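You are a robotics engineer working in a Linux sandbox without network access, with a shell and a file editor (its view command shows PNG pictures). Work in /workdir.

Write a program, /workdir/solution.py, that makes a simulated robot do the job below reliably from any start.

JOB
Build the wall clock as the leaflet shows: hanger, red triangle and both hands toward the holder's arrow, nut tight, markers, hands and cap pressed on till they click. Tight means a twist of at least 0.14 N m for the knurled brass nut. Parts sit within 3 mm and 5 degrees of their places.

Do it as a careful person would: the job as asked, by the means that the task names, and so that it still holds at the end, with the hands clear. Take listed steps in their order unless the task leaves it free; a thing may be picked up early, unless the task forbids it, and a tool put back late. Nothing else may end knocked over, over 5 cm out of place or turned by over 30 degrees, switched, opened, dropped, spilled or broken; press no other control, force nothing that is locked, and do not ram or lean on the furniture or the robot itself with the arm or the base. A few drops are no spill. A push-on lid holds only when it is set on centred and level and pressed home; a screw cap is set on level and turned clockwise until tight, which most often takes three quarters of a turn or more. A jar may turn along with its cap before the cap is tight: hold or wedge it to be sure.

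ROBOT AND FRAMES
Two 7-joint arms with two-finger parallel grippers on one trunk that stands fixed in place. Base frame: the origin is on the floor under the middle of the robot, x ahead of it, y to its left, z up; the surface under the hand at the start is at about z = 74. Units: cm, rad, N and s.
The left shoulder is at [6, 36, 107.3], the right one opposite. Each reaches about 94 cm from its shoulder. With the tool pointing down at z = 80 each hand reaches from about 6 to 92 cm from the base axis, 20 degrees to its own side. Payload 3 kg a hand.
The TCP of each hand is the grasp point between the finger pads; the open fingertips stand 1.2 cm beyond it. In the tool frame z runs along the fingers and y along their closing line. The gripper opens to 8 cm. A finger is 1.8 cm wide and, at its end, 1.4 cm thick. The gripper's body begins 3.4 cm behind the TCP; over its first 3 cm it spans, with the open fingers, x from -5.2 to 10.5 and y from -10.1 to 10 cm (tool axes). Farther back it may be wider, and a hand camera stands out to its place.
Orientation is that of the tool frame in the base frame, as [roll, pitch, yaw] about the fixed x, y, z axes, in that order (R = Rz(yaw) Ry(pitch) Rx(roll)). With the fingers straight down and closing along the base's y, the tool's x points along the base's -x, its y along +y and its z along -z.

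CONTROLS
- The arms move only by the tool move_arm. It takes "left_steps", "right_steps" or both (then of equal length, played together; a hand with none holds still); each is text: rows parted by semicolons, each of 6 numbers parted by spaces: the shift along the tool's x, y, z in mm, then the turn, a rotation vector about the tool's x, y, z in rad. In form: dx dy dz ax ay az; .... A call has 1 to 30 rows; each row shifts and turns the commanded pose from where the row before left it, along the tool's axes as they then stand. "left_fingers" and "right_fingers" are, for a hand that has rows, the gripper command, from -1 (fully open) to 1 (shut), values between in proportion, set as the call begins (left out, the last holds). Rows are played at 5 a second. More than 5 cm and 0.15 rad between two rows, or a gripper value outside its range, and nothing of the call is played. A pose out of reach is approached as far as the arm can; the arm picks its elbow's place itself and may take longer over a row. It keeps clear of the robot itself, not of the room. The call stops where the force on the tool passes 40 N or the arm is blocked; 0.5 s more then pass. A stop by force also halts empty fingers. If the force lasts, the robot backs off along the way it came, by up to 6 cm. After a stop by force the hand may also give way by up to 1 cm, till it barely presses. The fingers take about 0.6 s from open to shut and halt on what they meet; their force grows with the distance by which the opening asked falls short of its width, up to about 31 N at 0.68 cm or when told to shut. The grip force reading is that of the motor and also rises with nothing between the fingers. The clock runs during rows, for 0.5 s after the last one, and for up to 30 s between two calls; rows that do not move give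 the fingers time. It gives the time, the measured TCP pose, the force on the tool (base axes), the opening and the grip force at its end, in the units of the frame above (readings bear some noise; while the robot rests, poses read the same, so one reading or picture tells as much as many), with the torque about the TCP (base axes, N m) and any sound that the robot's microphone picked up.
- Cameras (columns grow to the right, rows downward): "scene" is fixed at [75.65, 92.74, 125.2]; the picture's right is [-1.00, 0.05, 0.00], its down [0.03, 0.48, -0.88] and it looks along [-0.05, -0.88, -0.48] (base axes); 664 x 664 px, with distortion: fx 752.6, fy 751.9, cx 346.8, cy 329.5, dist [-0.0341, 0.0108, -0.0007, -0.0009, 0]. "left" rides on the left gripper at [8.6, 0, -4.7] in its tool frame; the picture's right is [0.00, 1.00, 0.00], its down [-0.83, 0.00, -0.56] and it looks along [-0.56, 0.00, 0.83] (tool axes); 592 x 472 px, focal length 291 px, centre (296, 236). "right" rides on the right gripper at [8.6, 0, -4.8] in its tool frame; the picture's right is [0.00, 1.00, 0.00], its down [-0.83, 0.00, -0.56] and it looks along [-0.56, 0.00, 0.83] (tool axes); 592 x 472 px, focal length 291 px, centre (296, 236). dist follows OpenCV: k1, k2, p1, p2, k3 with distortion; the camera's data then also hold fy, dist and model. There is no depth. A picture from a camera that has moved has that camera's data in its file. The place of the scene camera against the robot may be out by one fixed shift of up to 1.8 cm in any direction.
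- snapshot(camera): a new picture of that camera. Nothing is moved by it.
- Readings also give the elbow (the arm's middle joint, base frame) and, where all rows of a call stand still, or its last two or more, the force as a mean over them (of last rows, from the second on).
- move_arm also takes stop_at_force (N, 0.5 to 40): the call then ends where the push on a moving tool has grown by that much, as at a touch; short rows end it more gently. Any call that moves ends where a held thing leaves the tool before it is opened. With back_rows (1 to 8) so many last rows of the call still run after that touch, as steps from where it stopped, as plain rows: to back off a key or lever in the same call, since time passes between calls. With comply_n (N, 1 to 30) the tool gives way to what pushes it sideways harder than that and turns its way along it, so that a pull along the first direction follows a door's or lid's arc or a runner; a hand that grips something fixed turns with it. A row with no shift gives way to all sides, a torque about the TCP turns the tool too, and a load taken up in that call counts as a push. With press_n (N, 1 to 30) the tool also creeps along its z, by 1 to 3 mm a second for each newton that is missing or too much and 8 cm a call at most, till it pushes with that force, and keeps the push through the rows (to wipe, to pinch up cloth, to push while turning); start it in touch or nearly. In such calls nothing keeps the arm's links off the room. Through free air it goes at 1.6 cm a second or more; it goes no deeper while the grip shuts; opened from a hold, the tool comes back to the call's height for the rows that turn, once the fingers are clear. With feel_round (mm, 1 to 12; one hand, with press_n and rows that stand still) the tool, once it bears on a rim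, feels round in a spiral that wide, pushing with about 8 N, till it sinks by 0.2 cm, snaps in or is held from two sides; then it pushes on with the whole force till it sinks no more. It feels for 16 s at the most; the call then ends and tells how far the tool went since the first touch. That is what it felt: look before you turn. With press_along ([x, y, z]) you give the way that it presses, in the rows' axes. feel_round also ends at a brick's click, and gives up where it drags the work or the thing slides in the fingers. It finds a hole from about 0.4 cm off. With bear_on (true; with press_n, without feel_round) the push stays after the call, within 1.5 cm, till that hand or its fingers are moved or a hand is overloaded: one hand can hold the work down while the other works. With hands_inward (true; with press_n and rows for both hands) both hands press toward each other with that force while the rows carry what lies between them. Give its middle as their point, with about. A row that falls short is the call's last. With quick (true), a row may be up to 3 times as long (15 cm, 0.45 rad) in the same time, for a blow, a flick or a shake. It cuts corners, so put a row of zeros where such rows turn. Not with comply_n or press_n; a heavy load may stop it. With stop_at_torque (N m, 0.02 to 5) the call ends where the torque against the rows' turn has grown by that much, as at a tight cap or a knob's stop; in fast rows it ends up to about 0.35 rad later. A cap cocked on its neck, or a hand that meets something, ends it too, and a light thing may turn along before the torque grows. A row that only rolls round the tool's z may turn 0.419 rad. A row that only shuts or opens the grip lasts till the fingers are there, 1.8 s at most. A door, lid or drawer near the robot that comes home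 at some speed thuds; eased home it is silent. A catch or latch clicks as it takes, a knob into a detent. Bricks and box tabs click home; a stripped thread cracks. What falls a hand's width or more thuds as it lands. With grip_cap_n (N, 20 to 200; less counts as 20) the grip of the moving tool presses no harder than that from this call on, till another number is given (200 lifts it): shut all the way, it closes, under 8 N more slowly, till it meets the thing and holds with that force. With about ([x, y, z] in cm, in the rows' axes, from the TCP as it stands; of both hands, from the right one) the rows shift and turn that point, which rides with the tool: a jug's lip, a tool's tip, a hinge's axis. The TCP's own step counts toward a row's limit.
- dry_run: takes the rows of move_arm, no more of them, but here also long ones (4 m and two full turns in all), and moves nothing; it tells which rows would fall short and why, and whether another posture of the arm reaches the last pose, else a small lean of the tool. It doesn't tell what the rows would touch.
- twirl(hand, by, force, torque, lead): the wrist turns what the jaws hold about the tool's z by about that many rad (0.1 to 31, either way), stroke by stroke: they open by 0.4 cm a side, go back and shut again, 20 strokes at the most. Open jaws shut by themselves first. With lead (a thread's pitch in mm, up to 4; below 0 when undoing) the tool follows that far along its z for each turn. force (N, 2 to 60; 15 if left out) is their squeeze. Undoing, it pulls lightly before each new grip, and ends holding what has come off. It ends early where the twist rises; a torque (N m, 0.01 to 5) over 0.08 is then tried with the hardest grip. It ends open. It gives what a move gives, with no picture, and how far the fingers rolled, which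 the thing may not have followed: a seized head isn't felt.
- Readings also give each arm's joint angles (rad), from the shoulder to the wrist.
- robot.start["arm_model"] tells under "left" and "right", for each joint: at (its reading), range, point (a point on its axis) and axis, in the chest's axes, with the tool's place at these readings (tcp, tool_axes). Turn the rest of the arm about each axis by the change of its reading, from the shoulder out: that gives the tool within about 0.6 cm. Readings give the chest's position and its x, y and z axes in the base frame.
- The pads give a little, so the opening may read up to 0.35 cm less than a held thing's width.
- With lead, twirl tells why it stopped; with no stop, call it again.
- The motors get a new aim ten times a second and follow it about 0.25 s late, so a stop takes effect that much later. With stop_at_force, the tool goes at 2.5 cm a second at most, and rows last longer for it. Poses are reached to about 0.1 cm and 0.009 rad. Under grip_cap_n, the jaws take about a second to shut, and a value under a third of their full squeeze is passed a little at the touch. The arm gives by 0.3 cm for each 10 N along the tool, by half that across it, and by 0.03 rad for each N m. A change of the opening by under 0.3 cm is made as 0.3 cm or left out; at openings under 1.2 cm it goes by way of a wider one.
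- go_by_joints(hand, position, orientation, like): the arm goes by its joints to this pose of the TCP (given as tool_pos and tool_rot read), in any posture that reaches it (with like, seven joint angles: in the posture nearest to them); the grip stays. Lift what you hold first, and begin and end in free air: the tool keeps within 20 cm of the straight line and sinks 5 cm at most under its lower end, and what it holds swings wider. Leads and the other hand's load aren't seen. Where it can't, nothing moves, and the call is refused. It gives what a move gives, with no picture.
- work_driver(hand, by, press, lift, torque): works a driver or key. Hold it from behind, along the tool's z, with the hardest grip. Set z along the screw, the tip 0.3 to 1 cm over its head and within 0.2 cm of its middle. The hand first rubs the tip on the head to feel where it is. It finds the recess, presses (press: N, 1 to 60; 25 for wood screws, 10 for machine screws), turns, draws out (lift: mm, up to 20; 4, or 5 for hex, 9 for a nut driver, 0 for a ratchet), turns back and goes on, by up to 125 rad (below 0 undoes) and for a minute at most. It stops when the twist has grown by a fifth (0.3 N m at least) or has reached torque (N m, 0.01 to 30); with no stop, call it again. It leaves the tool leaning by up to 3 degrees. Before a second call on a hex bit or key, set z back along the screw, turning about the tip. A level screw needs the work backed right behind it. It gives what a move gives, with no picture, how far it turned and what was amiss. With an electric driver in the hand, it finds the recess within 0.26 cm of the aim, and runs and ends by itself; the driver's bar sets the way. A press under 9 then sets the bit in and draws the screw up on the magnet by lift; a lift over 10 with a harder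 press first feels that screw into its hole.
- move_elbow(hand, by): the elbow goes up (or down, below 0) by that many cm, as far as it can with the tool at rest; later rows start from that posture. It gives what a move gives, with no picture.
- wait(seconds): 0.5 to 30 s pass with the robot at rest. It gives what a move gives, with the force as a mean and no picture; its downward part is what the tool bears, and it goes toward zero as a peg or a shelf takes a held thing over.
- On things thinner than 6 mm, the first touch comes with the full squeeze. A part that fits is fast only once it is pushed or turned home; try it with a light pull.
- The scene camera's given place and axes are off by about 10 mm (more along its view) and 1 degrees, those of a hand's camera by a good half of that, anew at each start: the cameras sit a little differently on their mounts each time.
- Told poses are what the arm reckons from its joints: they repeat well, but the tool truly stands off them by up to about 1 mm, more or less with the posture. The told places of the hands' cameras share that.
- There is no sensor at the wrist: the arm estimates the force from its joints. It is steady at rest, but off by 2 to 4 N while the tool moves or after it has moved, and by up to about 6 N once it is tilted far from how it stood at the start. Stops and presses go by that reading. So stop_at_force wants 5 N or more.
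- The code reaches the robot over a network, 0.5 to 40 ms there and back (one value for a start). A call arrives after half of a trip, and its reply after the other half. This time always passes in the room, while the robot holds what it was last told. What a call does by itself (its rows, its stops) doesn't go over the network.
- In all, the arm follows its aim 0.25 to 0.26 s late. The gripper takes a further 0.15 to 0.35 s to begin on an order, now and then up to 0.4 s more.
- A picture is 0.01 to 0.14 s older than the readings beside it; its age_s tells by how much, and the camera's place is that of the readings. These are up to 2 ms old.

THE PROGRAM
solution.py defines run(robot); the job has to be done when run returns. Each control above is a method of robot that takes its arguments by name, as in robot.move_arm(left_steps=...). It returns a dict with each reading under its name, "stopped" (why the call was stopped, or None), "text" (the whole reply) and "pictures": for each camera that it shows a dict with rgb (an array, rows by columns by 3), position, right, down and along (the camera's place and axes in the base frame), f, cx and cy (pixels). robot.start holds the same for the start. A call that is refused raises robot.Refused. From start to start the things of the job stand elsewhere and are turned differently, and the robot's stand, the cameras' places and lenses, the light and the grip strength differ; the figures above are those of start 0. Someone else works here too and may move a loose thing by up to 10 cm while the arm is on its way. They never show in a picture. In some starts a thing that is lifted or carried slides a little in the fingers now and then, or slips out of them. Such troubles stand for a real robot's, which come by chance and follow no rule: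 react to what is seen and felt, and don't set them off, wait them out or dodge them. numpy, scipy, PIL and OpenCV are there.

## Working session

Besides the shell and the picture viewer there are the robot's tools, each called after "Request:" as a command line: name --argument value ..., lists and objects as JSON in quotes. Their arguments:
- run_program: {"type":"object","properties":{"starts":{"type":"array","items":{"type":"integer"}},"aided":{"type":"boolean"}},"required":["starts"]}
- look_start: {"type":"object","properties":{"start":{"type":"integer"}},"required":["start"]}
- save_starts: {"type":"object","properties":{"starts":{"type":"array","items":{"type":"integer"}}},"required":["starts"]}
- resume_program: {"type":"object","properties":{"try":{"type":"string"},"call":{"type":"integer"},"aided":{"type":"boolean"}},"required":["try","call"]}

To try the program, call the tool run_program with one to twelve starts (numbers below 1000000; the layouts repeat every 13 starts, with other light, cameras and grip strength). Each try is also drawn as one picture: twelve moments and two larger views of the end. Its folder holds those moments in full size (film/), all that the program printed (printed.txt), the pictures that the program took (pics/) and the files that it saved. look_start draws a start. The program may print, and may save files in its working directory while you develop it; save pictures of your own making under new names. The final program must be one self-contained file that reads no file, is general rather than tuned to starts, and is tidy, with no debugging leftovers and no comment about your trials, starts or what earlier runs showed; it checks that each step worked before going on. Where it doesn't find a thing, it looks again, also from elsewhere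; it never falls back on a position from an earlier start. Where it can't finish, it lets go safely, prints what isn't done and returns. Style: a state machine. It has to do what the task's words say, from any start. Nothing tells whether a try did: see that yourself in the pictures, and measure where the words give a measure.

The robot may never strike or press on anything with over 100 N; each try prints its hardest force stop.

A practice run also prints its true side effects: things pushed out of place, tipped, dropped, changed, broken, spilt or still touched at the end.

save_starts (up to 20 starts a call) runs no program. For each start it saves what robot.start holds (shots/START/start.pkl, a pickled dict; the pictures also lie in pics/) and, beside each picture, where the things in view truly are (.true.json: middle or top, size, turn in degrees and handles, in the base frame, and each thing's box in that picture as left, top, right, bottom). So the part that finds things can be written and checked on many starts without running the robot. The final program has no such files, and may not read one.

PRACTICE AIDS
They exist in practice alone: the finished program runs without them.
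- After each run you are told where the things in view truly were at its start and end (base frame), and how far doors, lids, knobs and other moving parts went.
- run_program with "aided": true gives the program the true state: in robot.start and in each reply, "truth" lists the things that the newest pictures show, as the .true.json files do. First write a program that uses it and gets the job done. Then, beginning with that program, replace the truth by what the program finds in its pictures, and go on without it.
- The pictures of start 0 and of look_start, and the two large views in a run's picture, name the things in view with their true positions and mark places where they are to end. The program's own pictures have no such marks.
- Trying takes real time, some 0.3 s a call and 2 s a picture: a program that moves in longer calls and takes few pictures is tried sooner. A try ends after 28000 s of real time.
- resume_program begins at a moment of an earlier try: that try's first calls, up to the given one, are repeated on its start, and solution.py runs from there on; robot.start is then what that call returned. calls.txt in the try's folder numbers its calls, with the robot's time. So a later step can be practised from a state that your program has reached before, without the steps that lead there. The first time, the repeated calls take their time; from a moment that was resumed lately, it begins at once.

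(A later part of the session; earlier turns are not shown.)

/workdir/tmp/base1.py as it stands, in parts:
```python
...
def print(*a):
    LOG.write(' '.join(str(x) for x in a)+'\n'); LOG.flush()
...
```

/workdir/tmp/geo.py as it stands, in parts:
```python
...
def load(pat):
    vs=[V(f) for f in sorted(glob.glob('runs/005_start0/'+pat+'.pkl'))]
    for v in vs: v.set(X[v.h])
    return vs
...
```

View /workdir/tmp/a.png

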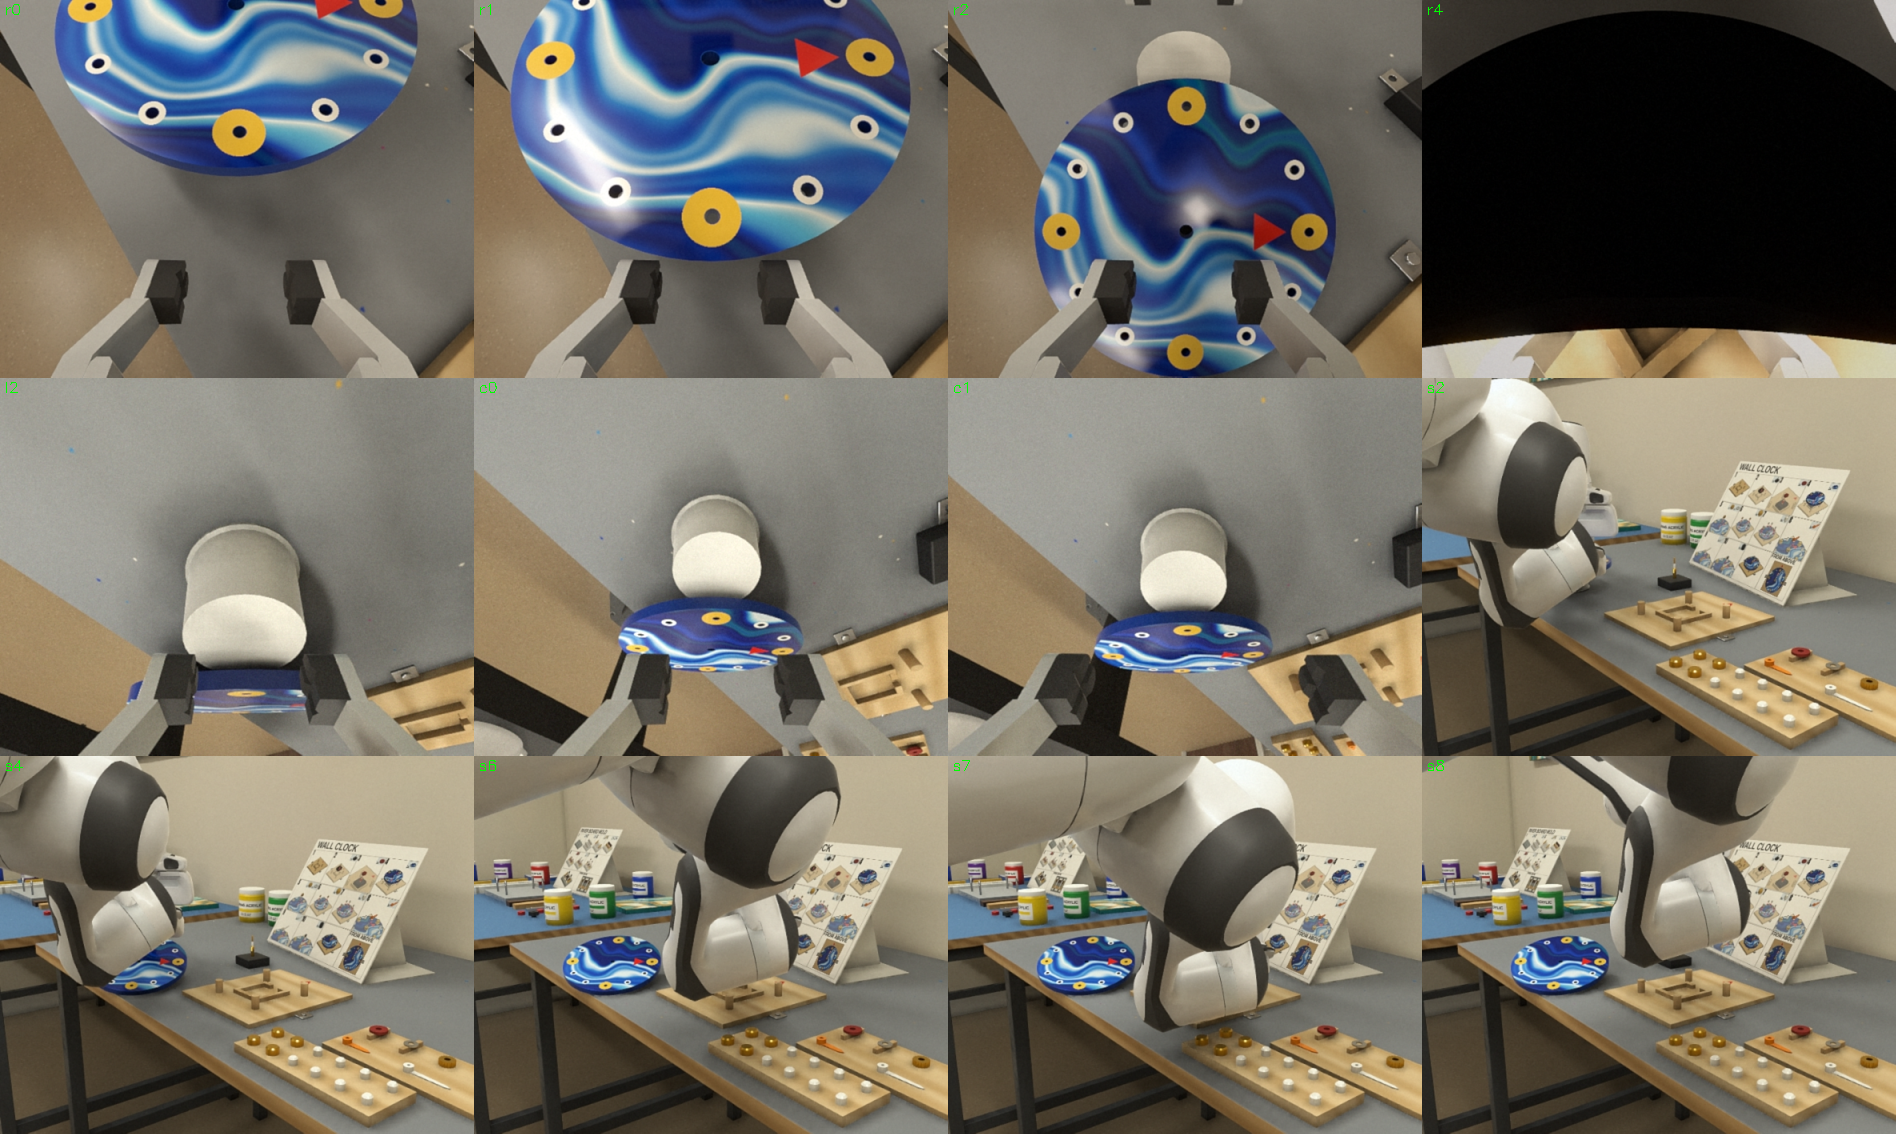

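```bash
cd /workdir && ls && ls tmp runs && cat tmp/base1.py && cat solution.py | tail -80
```

```text
pics
runs
shots
solution.py
start0
tmp
runs:
002_start0
003_start8
004_start8
005_start0
006_start1
006_start11
006_start2
006_start3
006_start4
007_start10

tmp:
a.png
b.png
base0.py
base1.py
cal0.pkl
cal0.py
cal1.pkl
cal1.py
g1.py
g2.py
geo.py
last.sh
m0.png
m1.png
mm.py
mont.py
top.py
vis0.py
import numpy as np, cv2, pickle, time
from scipy.spatial.transform import Rotation as Rot
np.set_printoptions(precision=3,suppress=True,linewidth=160)
def rpy(r): return Rot.from_euler('xyz', r).as_matrix()
def rv(*v): return Rot.from_rotvec(v).as_matrix()
def att(a,lean=0.,roll=0.):
    return rv(0,0,a)@np.diag([1.,-1,-1])@rv(0,lean,0)@rv(roll,0,0)
SH={'left':np.array([6,36,107.3]),'right':np.array([6,-36,107.3])}
def az(h,p): return np.arctan2(p[1]-SH[h][1],p[0]-SH[h][0])
def stretch(h,p,R):
    d=SH[h]-(np.array(p)-20.7*R[:,2]); hh=d@R[:,2]; rho=np.sqrt(d@d-hh*hh)
    return np.hypot(rho-8.8,hh)
LOG=open('log.txt','w')
def print(*a):
    LOG.write(' '.join(str(x) for x in a)+'\n'); LOG.flush()
class Bot:
    def __init__(s, robot):
        s.r=robot; s.last=robot.start; s.cmd={}; s.ang={}
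        for h in SH:
            s.cmd[h]=s.pose(h); s.sync(h,True)
    def sync(s,h,first=False):
        p,R=s.pose(h); s.cmd[h]=(p,R)
        a=np.arctan2(R[0,1],-R[1,1]); lean=np.arctan2(R[2,0],-R[2,2]); roll=-np.arcsin(R[2,1])
        q7=s.last[h+'_joint angles'][6]
        ref=az(h,p)+(np.pi+q7 if h=='left' else -np.pi-q7)
        a+=2*np.pi*np.round((ref-a)/2/np.pi)
        s.ang[h]=np.array([a,lean,roll])
    def pose(s,h):
        return np.array(s.last[h+'_tool_pos'],float), rpy(s.last[h+'_tool_rot'])
    def rows(s,h,p,ang,n=None,step=4.5):
        p0,R0=s.cmd[h]; a0=s.ang[h]; p=np.array(p,float); ang=np.array(ang,float)
        if n is None: n=max(1,int(np.ceil(max(np.linalg.norm(p-p0)/step,np.linalg.norm(ang-a0)/0.13))))
        out=[];Rc=R0
        for i in range(1,n+1):
            Rn=att(*(a0+(ang-a0)*i/n))
            out.append(list(Rc.T@(p-p0)/n*10)+list(Rot.from_matrix(Rc.T@Rn).as_rotvec())); Rc=Rn
        s.cmd[h]=(p,Rc); s.ang[h]=ang
        return out
    def txt(s,rows): return '; '.join(' '.join('%.5f'%v for v in r) for r in rows)
    def call(s,name,**k):
        s.last=getattr(s.r,name)(**k); return s.last
    def extra(s):
        return ' | '.join(l for l in s.last['text'].split('\n') if not l.startswith(('left_','right_','chest','t:','left joints','right joints')))
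    def go(s,h,p,a=None,lean=None,roll=0.,fingers=None,step=4.5,hold=0,**k):
        ang=[s.ang[h][0] if a is None else a,s.ang[h][1] if lean is None else lean,roll]
        rows=s.rows(h,p,ang,step=step)+[[0]*6]*hold; R=s.cmd[h][1]
        while rows:
            A={h+'_steps':s.txt(rows[:30])}; rows=rows[30:]
            if fingers is not None: A[h+'_fingers']=fingers
            s.call('move_arm',**A,**k)
            if s.last['stopped']: break
        p1,R1=s.pose(h); e=np.linalg.norm(Rot.from_matrix(R1.T@R).as_rotvec())
        print(h[0],'go',np.round(p,2),np.round(ang,2),'err',p1-p,'%.4f'%e,'str %.1f'%stretch(h,p,R),s.last['stopped'],'F',s.last[h+'_wrist_force'],'op',s.last[h+'_opening'],s.last[h+'_grasp_force'],'t',s.last['t'],s.extra())
        if s.last['stopped'] or 'press_n' in k or np.linalg.norm(p1-p)>0.3 or e>0.02: s.sync(h)
    def shot(s,cam,name):
        r=s.r.snapshot(camera=cam)
        pic=r['pictures'][cam]
        d={k:v for k,v in r.items() if k!='pictures'}; d['pic']=pic; d['cam']=cam; d['last']={k:v for k,v in s.last.items() if k!='pictures'}
        pickle.dump(d,open(name+'.pkl','wb')); cv2.imwrite(name+'.png',pic['rgb'][:,:,::-1])
        return r
    def look(s,h,target,dist,a,lean=0.,roll=0.,name=None,off=0.,**k):
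        R=att(a,lean,roll)
        cam=np.array([8.6,0,-4.7]); al=rv(0,off,0)@np.array([-.56,0,.83])
        s.go(h,np.array(target)-R@(cam+al*dist),a,lean,roll,hold=2,**k)
        if name: return s.shot(h,name)

    def both(s,dl,dr,n=None,step=1.5,hold=0,**k):
        n=n or int(np.ceil(max(np.linalg.norm(dl),np.linalg.norm(dr),.01)/step))
        A={h+'_steps':s.txt(s.rows(h,s.cmd[h][0]+d,s.ang[h],n=n)+[[0]*6]*hold) for h,d in (('left',dl),('right',dr))}
        s.call('move_arm',**A,**k); L=s.last
        print('both',L['stopped'],*[(h[0],s.pose(h)[0]-s.cmd[h][0],L[h+'_wrist_force']) for h in SH],'t',L['t'],s.extra())
        if L['stopped'] or 'press_n' in k:
            for h in SH: s.sync(h)
    def truth(s,name,what):
        r=s.shot('scene',name); T=[t for t in r['truth'] if what in t['name']]
        print('   truth',[(t['centre'],t['yaw'],t['tilt'],t['foot_top_z']) for t in T]); return T
        if n is None: n=max(1,int(np.ceil(max(np.linalg.norm(p-p0)/step,np.linalg.norm(ang-a0)/0.13))))
        out=[];Rc=R0
        for i in range(1,n+1):
            Rn=att(*(a0+(ang-a0)*i/n))
            out.append(list(Rc.T@(p-p0)/n*10)+list(Rot.from_matrix(Rc.T@Rn).as_rotvec())); Rc=Rn
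        s.cmd[h]=(p,Rc); s.ang[h]=ang
        return out
    def txt(s,rows): return '; '.join(' '.join('%.5f'%v for v in r) for r in rows)
    def call(s,name,**k):
        s.last=getattr(s.r,name)(**k); return s.last
    def extra(s):
        return ' | '.join(l for l in s.last['text'].split('\n') if not l.startswith(('left_','right_','chest','t:','left joints','right joints')))
    def go(s,h,p,a=None,lean=None,roll=0.,fingers=None,step=4.5,hold=0,**k):
        ang=[s.ang[h][0] if a is None else a,s.ang[h][1] if lean is None else lean,roll]
        rows=s.rows(h,p,ang,step=step)+[[0]*6]*hold; R=s.cmd[h][1]
        while rows:
            A={h+'_steps':s.txt(rows[:30])}; rows=rows[30:]
            if fingers is not None: A[h+'_fingers']=fingers
            s.call('move_arm',**A,**k)
            if s.last['stopped']: break
        p1,R1=s.pose(h); e=np.linalg.norm(Rot.from_matrix(R1.T@R).as_rotvec())
        print(h[0],'go',np.round(p,2),np.round(ang,2),'err',p1-p,'%.4f'%e,'str %.1f'%stretch(h,p,R),s.last['stopped'],'F',s.last[h+'_wrist_force'],'op',s.last[h+'_opening'],s.last[h+'_grasp_force'],'t',s.last['t'],s.extra())
        if s.last['stopped'] or 'press_n' in k or np.linalg.norm(p1-p)>0.3 or e>0.02: s.sync(h)
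    def shot(s,cam,name):
        r=s.r.snapshot(camera=cam)
        pic=r['pictures'][cam]
        d={k:v for k,v in r.items() if k!='pictures'}; d['pic']=pic; d['cam']=cam; d['last']={k:v for k,v in s.last.items() if k!='pictures'}
        pickle.dump(d,open(name+'.pkl','wb')); cv2.imwrite(name+'.png',pic['rgb'][:,:,::-1])
        return r
    def look(s,h,target,dist,a,lean=0.,roll=0.,name=None,off=0.,**k):
        R=att(a,lean,roll)
        cam=np.array([8.6,0,-4.7]); al=rv(0,off,0)@np.array([-.56,0,.83])
        s.go(h,np.array(target)-R@(cam+al*dist),a,lean,roll,hold=2,**k)
        if name: return s.shot(h,name)

    def both(s,dl,dr,n=None,step=1.5,hold=0,**k):
        n=n or int(np.ceil(max(np.linalg.norm(dl),np.linalg.norm(dr),.01)/step))
        A={h+'_steps':s.txt(s.rows(h,s.cmd[h][0]+d,s.ang[h],n=n)+[[0]*6]*hold) for h,d in (('left',dl),('right',dr))}
        s.call('move_arm',**A,**k); L=s.last
        print('both',L['stopped'],*[(h[0],s.pose(h)[0]-s.cmd[h][0],L[h+'_wrist_force']) for h in SH],'t',L['t'],s.extra())
        if L['stopped'] or 'press_n' in k:
            for h in SH: s.sync(h)
    def truth(s,name,what):
        r=s.shot('scene',name); T=[t for t in r['truth'] if what in t['name']]
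        print('   truth',[(t['centre'],t['yaw'],t['tilt'],t['foot_top_z']) for t in T]); return T
def run(robot):
    b=Bot(robot); Z=np.array([0,0,1.])
    D=np.array(b.truth('s0','dial')[0]['centre'])
    a=az('right',D); u=np.array([np.cos(a),np.sin(a),0]); dist=np.hypot(*(D-SH['right'])[:2])
    pl=D+u*10.8+Z*.5
    b.go('left',pl+Z*10,a,0,fingers=0)
    b.go('left',pl,a,0,hold=2)
    r=min(dist-11.1,88.5); pr=SH['right']+u*r; pr[2]=80.6
    b.go('right',pr-u*14+Z*14,a,0.3,fingers=0)
    b.go('right',pr-u*4+Z*3,a,0.9)
    b.go('right',pr,a,0.9,hold=3); print(b.last['text'])
    b.shot('right','r0'); b.truth('s1','dial')
    gap=(pl-pr)@u-(10.6+10.17); print('gap',gap)
    b.go('left',pl-u*(gap-.1),a,0,step=.4,hold=3)
    b.truth('s2','dial'); b.shot('right','r1')
    b.both(0*u,0*u,n=8,press_n=10,hands_inward=True)
    b.truth('s3','dial')
    b.both(Z*3-u*2,Z*3-u*2,step=.5,press_n=10,hands_inward=True)
    b.truth('s4','dial');b.shot('right','r2');b.shot('left','l2')
    b.call('wait',seconds=5);print(b.last['left_wrist_force'],b.last['right_wrist_force']); b.truth('s5','dial')
    d=np.array([73,15,0])-(b.pose('left')[0]-u*10.17); d[2]=0
    b.both(d,d,step=1.5,press_n=10,hands_inward=True)
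    b.truth('s6','dial');b.shot('right','r3')
    d=Z*(77.75-(b.pose('left')[0][2]-.5))
    b.both(d,d,step=.5,press_n=10,hands_inward=True)
    b.truth('s7','dial');b.shot('right','r4'); print(b.last['text'])
    b.both(u*1.5,-u*1.5,step=.5)
    b.both(Z*10,Z*10,step=3)
    b.truth('s8','dial')
    b.go('right',[55,-20,100],a,0.2)
    b.look('left',[D[0],D[1],78],20,1.,0.,name='c0')
    b.go('left',[D[0]+5,D[1]+5,88],.78,0,fingers=1); b.go('left',[D[0]+5,D[1]+5,77],.78,0)
    b.go('left',[D[0]+2.5,D[1]+2.5,77],.78,0,stop_at_force=10,step=.3)
    b.go('left',[D[0]+5,D[1]+5,77],.78,0); b.go('left',[D[0]+5,D[1]+5,88],.78,0,fingers=-1)
    b.look('left',[D[0],D[1],78],20,1.,0.,name='c1')
```

```bash
cd /workdir && cat tmp/vis0.py && cat tmp/cal1.py && cat tmp/geo.py && cat tmp/mm.py tmp/last.sh
```

```text
import numpy as np, cv2, pickle, glob
from scipy.spatial.transform import Rotation as Rot
from scipy.optimize import least_squares
from scipy.ndimage import map_coordinates, gaussian_filter1d
np.set_printoptions(precision=3,suppress=True,linewidth=160)
def rvm(v): return Rot.from_rotvec(v).as_matrix()
def ortho(M):
    U,_,Vt=np.linalg.svd(M); return U@Vt
class V:
    def __init__(s,f):
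        d=pickle.load(open(f,'rb')); p=d['pic']; s.d=d; s.name=f.split('/')[-1][:-4]; s.h=d['cam']
        s.rgb=p['rgb'].astype(np.float32); s.C0=np.array(p['position'],float)
        s.R0=ortho(np.array([p['right'],p['down'],p['along']],float).T); s.f=p['f']; s.c=np.array([p["cx"],p["cy"]])-.5
        L=d['last']; s.tp=np.array(L[s.h+'_tool_pos']); s.tR=Rot.from_euler('xyz',L[s.h+'_tool_rot']).as_matrix(); s.op=L[s.h+'_opening']
        s.set(np.zeros(6))
    def set(s,X):
        s.C=s.C0+s.R0@X[:3]; s.R=s.R0@rvm(X[3:6])
    def proj(s,P):
        q=(np.asarray(P,float)-s.C)@s.R; return q[...,:2]/q[...,2:]*s.f+s.c
    def plane(s,uv,z):
        uv=np.asarray(uv,float); d=np.concatenate([(uv-s.c)/s.f,np.ones(uv.shape[:-1]+(1,))],-1)@s.R.T
        return s.C+d*((z-s.C[2])/d[...,2:])
    def top(s,x,y,z,half,S,yaw=0):
        g=np.arange(-half,half+1e-6,1/S); A,B=np.meshgrid(-g,-g,indexing='ij')
        c,sn=np.cos(yaw),np.sin(yaw)
        uv=s.proj(np.dstack([x+c*A-sn*B,y+sn*A+c*B,0*A+z])).astype('f')
        return cv2.remap(s.rgb,uv[...,0],uv[...,1],cv2.INTER_CUBIC).clip(0,255).astype(np.uint8)
def edges(F,uv,n,reach,sign=1):
    t=np.arange(-reach-2,reach+2.01,0.5); tg=np.c_[-n[:,1],n[:,0]]
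    pr=0
    for k in (-1,0,1):
        q=uv[:,None]+t[None,:,None]*n[:,None]+k*tg[:,None]
        pr=pr+map_coordinates(F,[q[...,1],q[...,0]],order=1,mode='nearest')/3
    g=gaussian_filter1d(pr,1.5,axis=1,order=1)*2
    g=g*sign if sign else np.abs(g)
    i=np.argmax(g[:,4:-4],1)+4; r=np.arange(len(uv)); a,b,c=g[r,i-1],g[r,i],g[r,i+1]
    den=a-2*b+c; ok=(b>=a)&(b>=c)&(den<-1e-6)
    off=t[i]+0.25*(a-c)/np.where(ok,den,-1)
    H,W=F.shape; q=uv+off[:,None]*n
    ok&=(q[:,0]>3)&(q[:,0]<W-4)&(q[:,1]>3)&(q[:,1]<H-4)
    return q,b*ok
from vis0 import *
import sys
def rect(L,W,n=25):
    t=(np.arange(n)+.5)/n*1.9-.95; o=np.ones(n)
    P=np.vstack([np.c_[o*L/2,t*W/2],np.c_[-o*L/2,t*W/2],np.c_[t*L/2,o*W/2],np.c_[t*L/2,-o*W/2]])
    N=np.repeat([[1,0],[-1,0],[0,1],[0,-1]],n,0)
    return np.c_[P,0*P[:,0]],np.c_[N,0*N[:,0]]
def finger(g,op):
    # g: zA, yB, xB, yC, zC, zD ; returns points, tangents, outward
    t=np.linspace(0,1,6); o=np.ones(6); P=[];T=[];N=[]
    for s in (1,-1):
        y=op/2
        P+=[np.c_[g[6]*o,s*(y+.25+.5*t),g[0]*o],np.c_[g[2]*o,s*(y+g[1])*o,-.35+1.0*t],np.c_[-.65+1.25*t,s*(y+g[3])*o,g[4]*o],np.c_[g[7]*o,s*(y+.25+.4*t),g[5]*o]]
        T+=[np.tile(v,(6,1)) for v in ([0,1,0],[0,0,1],[1,0,0],[0,1,0])]
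        N+=[np.tile(v,(6,1)) for v in ([0,0,1],[0,s,0],[0,s,0],[-1,0,0])]
    return np.vstack(P),np.vstack(T),np.vstack(N)
CAM=np.array([8.6,0,-4.72]); a=np.arctan2(.5625,.8268); RC=np.array([[0,-np.cos(a),-np.sin(a)],[1,0,0],[0,-np.sin(a),np.cos(a)]])
def projT(X,P):
    q=(P-CAM-RC@X[:3])@(RC@rvm(X[3:6])); return q[:,:2]/q[:,2:]*291.4+[295.5,235.5]
def nrm(pr,P,T,N):
    uv=pr(P); t=pr(P+.01*T)-uv; n=np.c_[t[:,1],-t[:,0]]; n/=np.linalg.norm(n,axis=1)[:,None]
    return uv,n*np.sign(((pr(P+.01*N)-uv)*n).sum(1))[:,None]
if __name__=='__main__':
  sets=[(R,h) for R in sys.argv[1:] for h in ('left','right')]
  VS=[[V(f) for f in sorted(glob.glob(f'{R}/{h}_h*.pkl'))] for R,h in sets]
  FS=[[V(f) for f in sorted(glob.glob(f'{R}/{h}_f[0-3].pkl'))]+vs[-3:] for (R,h),vs in zip(sets,VS)]
  G=np.array([1.0,.95,.88,.8,-.6,-.6,.8,-.88,23.56,21.06])
  x=np.r_[G,np.tile(np.r_[np.zeros(6),74.3,15,74.8,0,0,0],len(sets))]
  for it,reach in enumerate((20,12,6,3,3,3,2,2,2)):
    obs=[]
    for k in range(len(sets)):
        y=x[10+12*k:22+12*k]; P,N=rect(*x[8:10]); Q=rvm(y[9:12]); P=P@Q.T+y[6:9]; N=N@Q.T; o=[];of=[]
        for v in VS[k]:
            v.set(y); uv,n=nrm(v.proj,P,np.cross(N,[0,0,1]),N); q,s=edges(v.rgb[...,0]-v.rgb[...,2],uv,n,reach,-1)
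            m=(s>8)&((((v.C-P)*N).sum(1)<0)|(reach>10)); o.append((q[m],n[m],m))
        if it>=4:
          for v in FS[k]:
            uv,n=nrm(lambda P:projT(y,P),*finger(x[:8],v.op)); q,s=edges(v.rgb.mean(2),uv,n,{4:10,5:5}.get(it,reach),1); m=s>4; of.append((q[m],n[m],m))
        obs.append((o,of))
    def fun(x,sep=False):
        out=[[(x[2]-.88)*100,(x[6]-.8)*100,(x[2]+x[7])*100,(x[4]-x[5])*3,(x[0]-1)*.1,x[1]*.001,x[3]*.001,x[4]*.001]]
        for k,(o,of) in enumerate(obs):
            y=x[10+12*k:22+12*k]; P,N=rect(*x[8:10]); P=P@rvm(y[9:12]).T+y[6:9]
            for v,(q,n,m) in zip(VS[k],o):
                v.set(y); out.append(((v.proj(P[m])-q)*n).sum(1)*.5)
            for v,(q,n,m) in zip(FS[k],of): out.append(((projT(y,finger(x[:8],v.op)[0][m])-q)*n).sum(1))
        return out if sep else np.concatenate(out)
    if it<4:
        x[8:]=least_squares(lambda z:fun(np.r_[x[:8],z]),x[8:],loss='cauchy',f_scale=max(.3,reach/10)).x
    else: x=least_squares(fun,x,loss='cauchy',f_scale=2 if it==4 else .3).x
    if it in (3,8):
        print(x[:10])
        for k,s in enumerate(sets): y=x[10+12*k:22+12*k]; print(s,y[:3],np.degrees(y[3:6]),y[6:9],np.degrees(y[9:]))
  print([round(float(np.median(np.abs(o))),2) for o in fun(x,True)])
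  pickle.dump({s:x[10+12*k:22+12*k] for k,s in enumerate(sets)},open('tmp/cal1.pkl','wb'))
from vis0 import *
X={'left':np.r_[0.061,0.184,0.853,np.radians([0.079,0.193,0.098])],'right':np.r_[-0.181,0.029,0.279,np.radians([0.143,0.277,0.134])]}
def load(pat):
    vs=[V(f) for f in sorted(glob.glob('runs/005_start0/'+pat+'.pkl'))]
    for v in vs: v.set(X[v.h])
    return vs
def grid(im,half,S,step=1):
    im=im.copy(); n=im.shape[0]
    for k in np.arange(-int(half),int(half)+.01,step):
        c=int(round((half-k)*S))
        for a in (0,n-8,n//2-3):
            cv2.line(im,(c,a),(c,a+7),(0,255,0),1); cv2.line(im,(a,c),(a+7,c),(0,255,0),1)
    return im
def side(v,p,half,S):
    d=np.array(p)-v.C; d[2]=0; d/=np.linalg.norm(d); e=np.array([d[1],-d[0],0])
    g=np.arange(-half,half+1e-6,1/S); A,B=np.meshgrid(-g,g,indexing='ij')
    uv=v.proj(np.array(p)+A[...,None]*[0,0,1]+B[...,None]*e).astype('f')
    return cv2.remap(v.rgb,uv[...,0],uv[...,1],cv2.INTER_CUBIC).clip(0,255).astype(np.uint8)
def save(ims,cols,f='tmp/a.png'):
    H=max(i.shape[0] for i in ims);W=max(i.shape[1] for i in ims); rows=(len(ims)+cols-1)//cols
    M=np.zeros((rows*H,cols*W,3),np.uint8)
    for k,i in enumerate(ims): M[k//cols*H:k//cols*H+i.shape[0],k%cols*W:k%cols*W+i.shape[1]]=i
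    cv2.imwrite(f,M[...,::-1])
def cedges(rgb,uv,n,reach):
    t=np.arange(-reach-2,reach+2.01,0.5); q=uv[:,None]+t[None,:,None]*n[:,None]
    g=np.sqrt(sum(gaussian_filter1d(map_coordinates(rgb[...,c],[q[...,1],q[...,0]],order=1,mode='nearest'),1.5,axis=1,order=1)**2 for c in range(3)))*2
    i=np.argmax(g[:,4:-4],1)+4; r=np.arange(len(uv)); a,b,c=g[r,i-1],g[r,i],g[r,i+1]; den=a-2*b+c; ok=(b>=a)&(b>=c)&(den<-1e-6)
    q=uv+(t[i]+0.25*(a-c)/np.where(ok,den,-1))[:,None]*n
    return q,b*ok*((q[:,0]>3)&(q[:,0]<588)&(q[:,1]>3)&(q[:,1]<335))
def nrm(pr,P,T):
    uv=pr(P); t=pr(P+.01*T)-uv; n=np.c_[t[:,1],-t[:,0]]; return uv,n/np.linalg.norm(n,axis=1)[:,None]
def fit(vs,model,x,reach=(.15,.08,.05,.04),fix=(),thr=6):
    x=np.array(x,float); fr=np.array([i not in fix for i in range(len(x))])
    for rc in reach:
        obs=[]
        for v in vs:
            P,T=model(x,v); uv,n=nrm(v.proj,P,T); q,s=cedges(v.rgb,uv,n,max(1,int(rc*291/np.linalg.norm(P[0]-v.C)))); m=s>thr; obs.append((q[m],n[m],m))
        def fun(y):
            z=x.copy(); z[fr]=y
            return np.concatenate([((v.proj(model(z,v)[0][m])-q)*n).sum(1) for v,(q,n,m) in zip(vs,obs)])
        r=least_squares(fun,x[fr],loss='cauchy',f_scale=.4); x[fr]=r.x
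    return x,len(r.fun),round(float(np.median(np.abs(r.fun))),2)
TH=np.linspace(0,2*np.pi,40,endpoint=False); CS=np.c_[np.cos(TH),np.sin(TH),0*TH]; CT=np.c_[-np.sin(TH),np.cos(TH),0*TH]
def circ(x,v=None): return x[:3]+x[3]*CS,CT
def poly(c,n=8):
    c=np.array(c,float); d=np.roll(c,-1,0)-c; t=np.linspace(.15,.85,n)
    return (c[:,None]+t[None,:,None]*d[:,None]).reshape(-1,3),np.repeat(d,n,0)
def box(x,v=None):
    c,s=np.cos(x[3]),np.sin(x[3]); k=np.array([[1,1],[-1,1],[-1,-1],[1,-1]])*x[4:6]/2
    return poly(np.c_[x[0]+c*k[:,0]-s*k[:,1],x[1]+s*k[:,0]+c*k[:,1],np.full(4,x[2])],12)
import sys,cv2,numpy as np
# mm.py out cols scale files...
out,cols,sc=sys.argv[1],int(sys.argv[2]),float(sys.argv[3])
ims=[]
for f in sys.argv[4:]:
    crop=None
    if '@' in f:
        f,c=f.split('@'); crop=list(map(int,c.split(',')))
    im=cv2.imread(f)
    if crop: im=im[crop[1]:crop[3],crop[0]:crop[2]]
    im=cv2.resize(im,None,fx=sc,fy=sc,interpolation=cv2.INTER_CUBIC if sc>=1 else cv2.INTER_AREA)
    cv2.putText(im,f.split('/')[-1][:-4],(4,14),0,0.5,(0,255,0),1)
    ims.append(im)
H=max(i.shape[0] for i in ims);W=max(i.shape[1] for i in ims)
rows=(len(ims)+cols-1)//cols
M=np.zeros((rows*H,cols*W,3),np.uint8)
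for k,i in enumerate(ims): M[k//cols*H:k//cols*H+i.shape[0],k%cols*W:k%cols*W+i.shape[1]]=i
cv2.imwrite(out,M)
ls -dt /workdir/runs/* | head -1
```

View /workdir/start0/pics/000_scene.png

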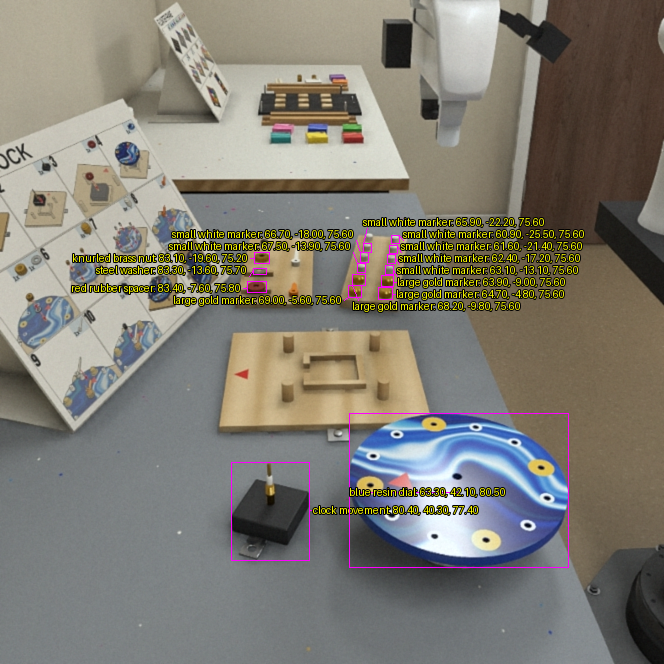

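```bash
cd /workdir && ls shots/0 shots/0/pics 2>/dev/null; python3 - <<'E'
import json,glob,numpy as np
for s in range(13):
    f=sorted(glob.glob(f'shots/{s}/**/*scene*.true.json',recursive=True))[0]
    T=json.load(open(f))
    if s==0: print(T if not isinstance(T,list) else T[:3])
    L=T if isinstance(T,list) else T.get('things',T)
    d={}
    for t in L: d.setdefault(t['name'],t)
    print(s,[(k.split()[-1],d[k].get('centre',d[k].get('middle')),d[k].get('yaw')) for k in d if 'marker' not in k])
E
```

```text
shots/0:
pics
start.pkl

shots/0/pics:
000_left.json
000_left.png
000_left.true.json
000_right.json
000_right.png
000_right.true.json
000_scene.json
000_scene.png
000_scene.true.json
{'time_s': 0.0, 'things': [{'name': 'clock movement', 'centre': [80.4, 40.3, 77.4], 'size': [5.6, 8.0, 6.7], 'yaw': -22.0, 'tilt': 0, 'foot_top_z': [74.0, 80.7], 'box': [231, 462, 309, 560]}, {'name': 'red rubber spacer', 'centre': [83.4, -7.6, 75.8], 'size': [2.8, 2.8, 0.4], 'yaw': -92.0, 'tilt': 0, 'foot_top_z': [75.6, 76.0], 'box': [247, 281, 266, 292]}, {'name': 'blue resin dial', 'centre': [63.3, 42.1, 80.5], 'size': [19.0, 19.0, 1.0], 'yaw': -84.0, 'tilt': 0, 'foot_top_z': [80.0, 81.0], 'box': [349, 413, 568, 567]}, {'name': 'steel washer', 'centre': [83.3, -13.6, 75.7], 'size': [2.1, 2.1, 0.2], 'yaw': -92.0, 'tilt': 0, 'foot_top_z': [75.6, 75.8], 'box': [253, 268, 266, 274]}, {'name': 'knurled brass nut', 'centre': [83.1, -19.6, 75.2], 'size': [2.2, 2.2, 0.8], 'yaw': -92.0, 'tilt': 0, 'foot_top_z': [74.8, 75.6], 'box': [254, 252, 269, 263]}, {'name': 'large gold marker', 'centre': [64.7, -4.8, 75.6], 'size': [1.9, 1.9, 1.8], 'yaw': -100.0, 'tilt': 0, 'foot_top_z': [74.7, 76.4], 'box': [378, 287, 392, 299]}, {'name': 'large gold marker', 'centre': [63.9, -9.0, 75.6], 'size':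 [1.9, 1.9, 1.8], 'yaw': -100.0, 'tilt': 0, 'foot_top_z': [74.7, 76.4], 'box': [381, 275, 393, 286]}, {'name': 'large gold marker', 'centre': [69.0, -5.6, 75.6], 'size': [1.9, 1.9, 1.8], 'yaw': -100.0, 'tilt': 0, 'foot_top_z': [74.7, 76.4], 'box': [348, 285, 361, 297]}, {'name': 'large gold marker', 'centre': [68.2, -9.8, 75.6], 'size': [1.9, 1.9, 1.8], 'yaw': -100.0, 'tilt': 0, 'foot_top_z': [74.7, 76.4], 'box': [352, 274, 365, 285]}, {'name': 'small white marker', 'centre': [63.1, -13.1, 75.6], 'size': [1.3, 1.3, 1.8], 'yaw': -100.0, 'tilt': 0, 'foot_top_z': [74.7, 76.4], 'box': [385, 265, 393, 274]}, {'name': 'small white marker', 'centre': [62.4, -17.2, 75.6], 'size': [1.3, 1.3, 1.8], 'yaw': -100.0, 'tilt': 0, 'foot_top_z': [74.7, 76.4], 'box': [387, 254, 395, 263]}, {'name': 'small white marker', 'centre': [61.6, -21.4, 75.6], 'size': [1.3, 1.3, 1.8], 'yaw': -100.0, 'tilt': 0, 'foot_top_z': [74.7, 76.4], 'box': [389, 245, 397, 253]}, {'name': 'small white marker', 'centre': [60.9, -25.5, 75.6], 'size': [1.3, 1.3, 1.8], 'yaw': -100.0, 'tilt': 0, 'foot_top_z': [74.7, 76.4], 'box': [391, 235, 399, 243]}, {'name': 'small white marker', 'centre': [67.5, -13.9, 75.6], 'size': [1.3, 1.3, 1.8], 'yaw': -100.0, 'tilt': 0, 'foot_top_z': [74.7, 76.4], 'box': [357, 263, 365, 272]}, {'name': 'small white marker', 'centre': [66.7, -18.0, 75.6], 'size': [1.3, 1.3, 1.8], 'yaw': -100.0, 'tilt': 0, 'foot_top_z': [74.7, 76.4], 'box': [360, 252, 368, 262]}, {'name': 'small white marker', 'centre': [65.9, -22.2, 75.6], 'size': [1.3, 1.3, 1.8], 'yaw': -100.0, 'tilt': 0, 'foot_top_z': [74.7, 76.4], 'box': [363, 243, 371, 252]}]}
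0 [('movement', [80.4, 40.3, 77.4], -22.0), ('spacer', [83.4, -7.6, 75.8], -92.0), ('dial', [63.3, 42.1, 80.5], -84.0), ('washer', [83.3, -13.6, 75.7], -92.0), ('nut', [83.1, -19.6, 75.2], -92.0)]
1 [('movement', [87.0, 35.8, 77.4], -45.0), ('spacer', [85.9, -9.3, 75.8], -97.0), ('dial', [64.6, 37.0, 80.5], -92.0), ('washer', [85.1, -15.3, 75.7], -97.0), ('nut', [84.4, -21.2, 75.2], -97.0)]
2 [('movement', [86.8, 37.9, 77.4], -18.0), ('spacer', [84.8, -3.5, 75.8], -88.0), ('dial', [66.9, 44.7, 80.5], -129.0), ('washer', [85.0, -9.5, 75.7], -88.0), ('nut', [85.2, -15.5, 75.2], -88.0)]
3 [('movement', [81.7, 41.7, 77.4], -7.0), ('spacer', [84.6, -0.6, 75.8], -93.0), ('dial', [61.0, 40.0, 80.5], -135.0), ('washer', [84.2, -6.6, 75.7], -93.0), ('nut', [83.9, -12.6, 75.2], -93.0)]
4 [('movement', [84.4, 42.8, 77.4], -38.0), ('spacer', [80.0, -9.6, 75.8], -80.0), ('dial', [64.9, 35.5, 80.5], -94.0), ('washer', [81.1, -15.5, 75.7], -80.0), ('nut', [82.2, -21.4, 75.2], -80.0)]
5 [('movement', [86.9, 34.6, 77.4], -16.0), ('spacer', [84.6, -5.6, 75.8], -91.0), ('dial', [64.2, 39.2, 80.5], -129.0), ('washer', [84.5, -11.6, 75.7], -91.0), ('nut', [84.5, -17.6, 75.2], -91.0)]
6 [('movement', [88.9, 35.9, 77.4], -14.0), ('spacer', [81.8, -10.6, 75.8], -93.0), ('dial', [62.0, 43.3, 80.5], -105.0), ('washer', [81.5, -16.6, 75.7], -93.0), ('nut', [81.2, -22.6, 75.2], -93.0)]
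7 [('movement', [85.5, 40.0, 77.4], -2.0), ('spacer', [85.2, -5.8, 75.8], -86.0), ('dial', [68.3, 45.7, 80.5], -63.0), ('washer', [85.5, -11.8, 75.7], -86.0), ('nut', [85.9, -17.8, 75.2], -86.0)]
8 [('movement', [86.3, 35.2, 77.4], -55.0), ('spacer', [84.1, -6.6, 75.8], -93.0), ('dial', [66.0, 41.6, 80.5], -99.0), ('washer', [83.8, -12.6, 75.7], -93.0), ('nut', [83.5, -18.6, 75.2], -93.0)]
9 [('movement', [83.4, 43.1, 77.4], 16.0), ('spacer', [81.8, -10.3, 75.8], -99.0), ('dial', [59.2, 44.7, 80.5], -100.0), ('washer', [80.8, -16.2, 75.7], -99.0), ('nut', [79.8, -22.2, 75.2], -99.0)]
10 [('movement', [85.4, 35.6, 77.4], -4.0), ('spacer', [74.9, -11.1, 75.8], -91.0), ('dial', [66.5, 47.3, 80.5], -125.0), ('washer', [74.8, -17.1, 75.7], -91.0), ('nut', [74.7, -23.1, 75.2], -91.0)]
11 [('movement', [87.1, 37.5, 77.4], -15.0), ('spacer', [81.3, -6.3, 75.8], -78.0), ('dial', [65.7, 46.4, 80.5], -111.0), ('washer', [82.6, -12.2, 75.7], -78.0), ('nut', [83.8, -18.0, 75.2], -78.0)]
12 [('movement', [82.8, 40.5, 77.4], -19.0), ('spacer', [86.6, -8.5, 75.8], -92.0), ('dial', [64.5, 40.4, 80.5], -70.0), ('washer', [86.3, -14.5, 75.7], -92.0), ('nut', [86.1, -20.5, 75.2], -92.0)]
```

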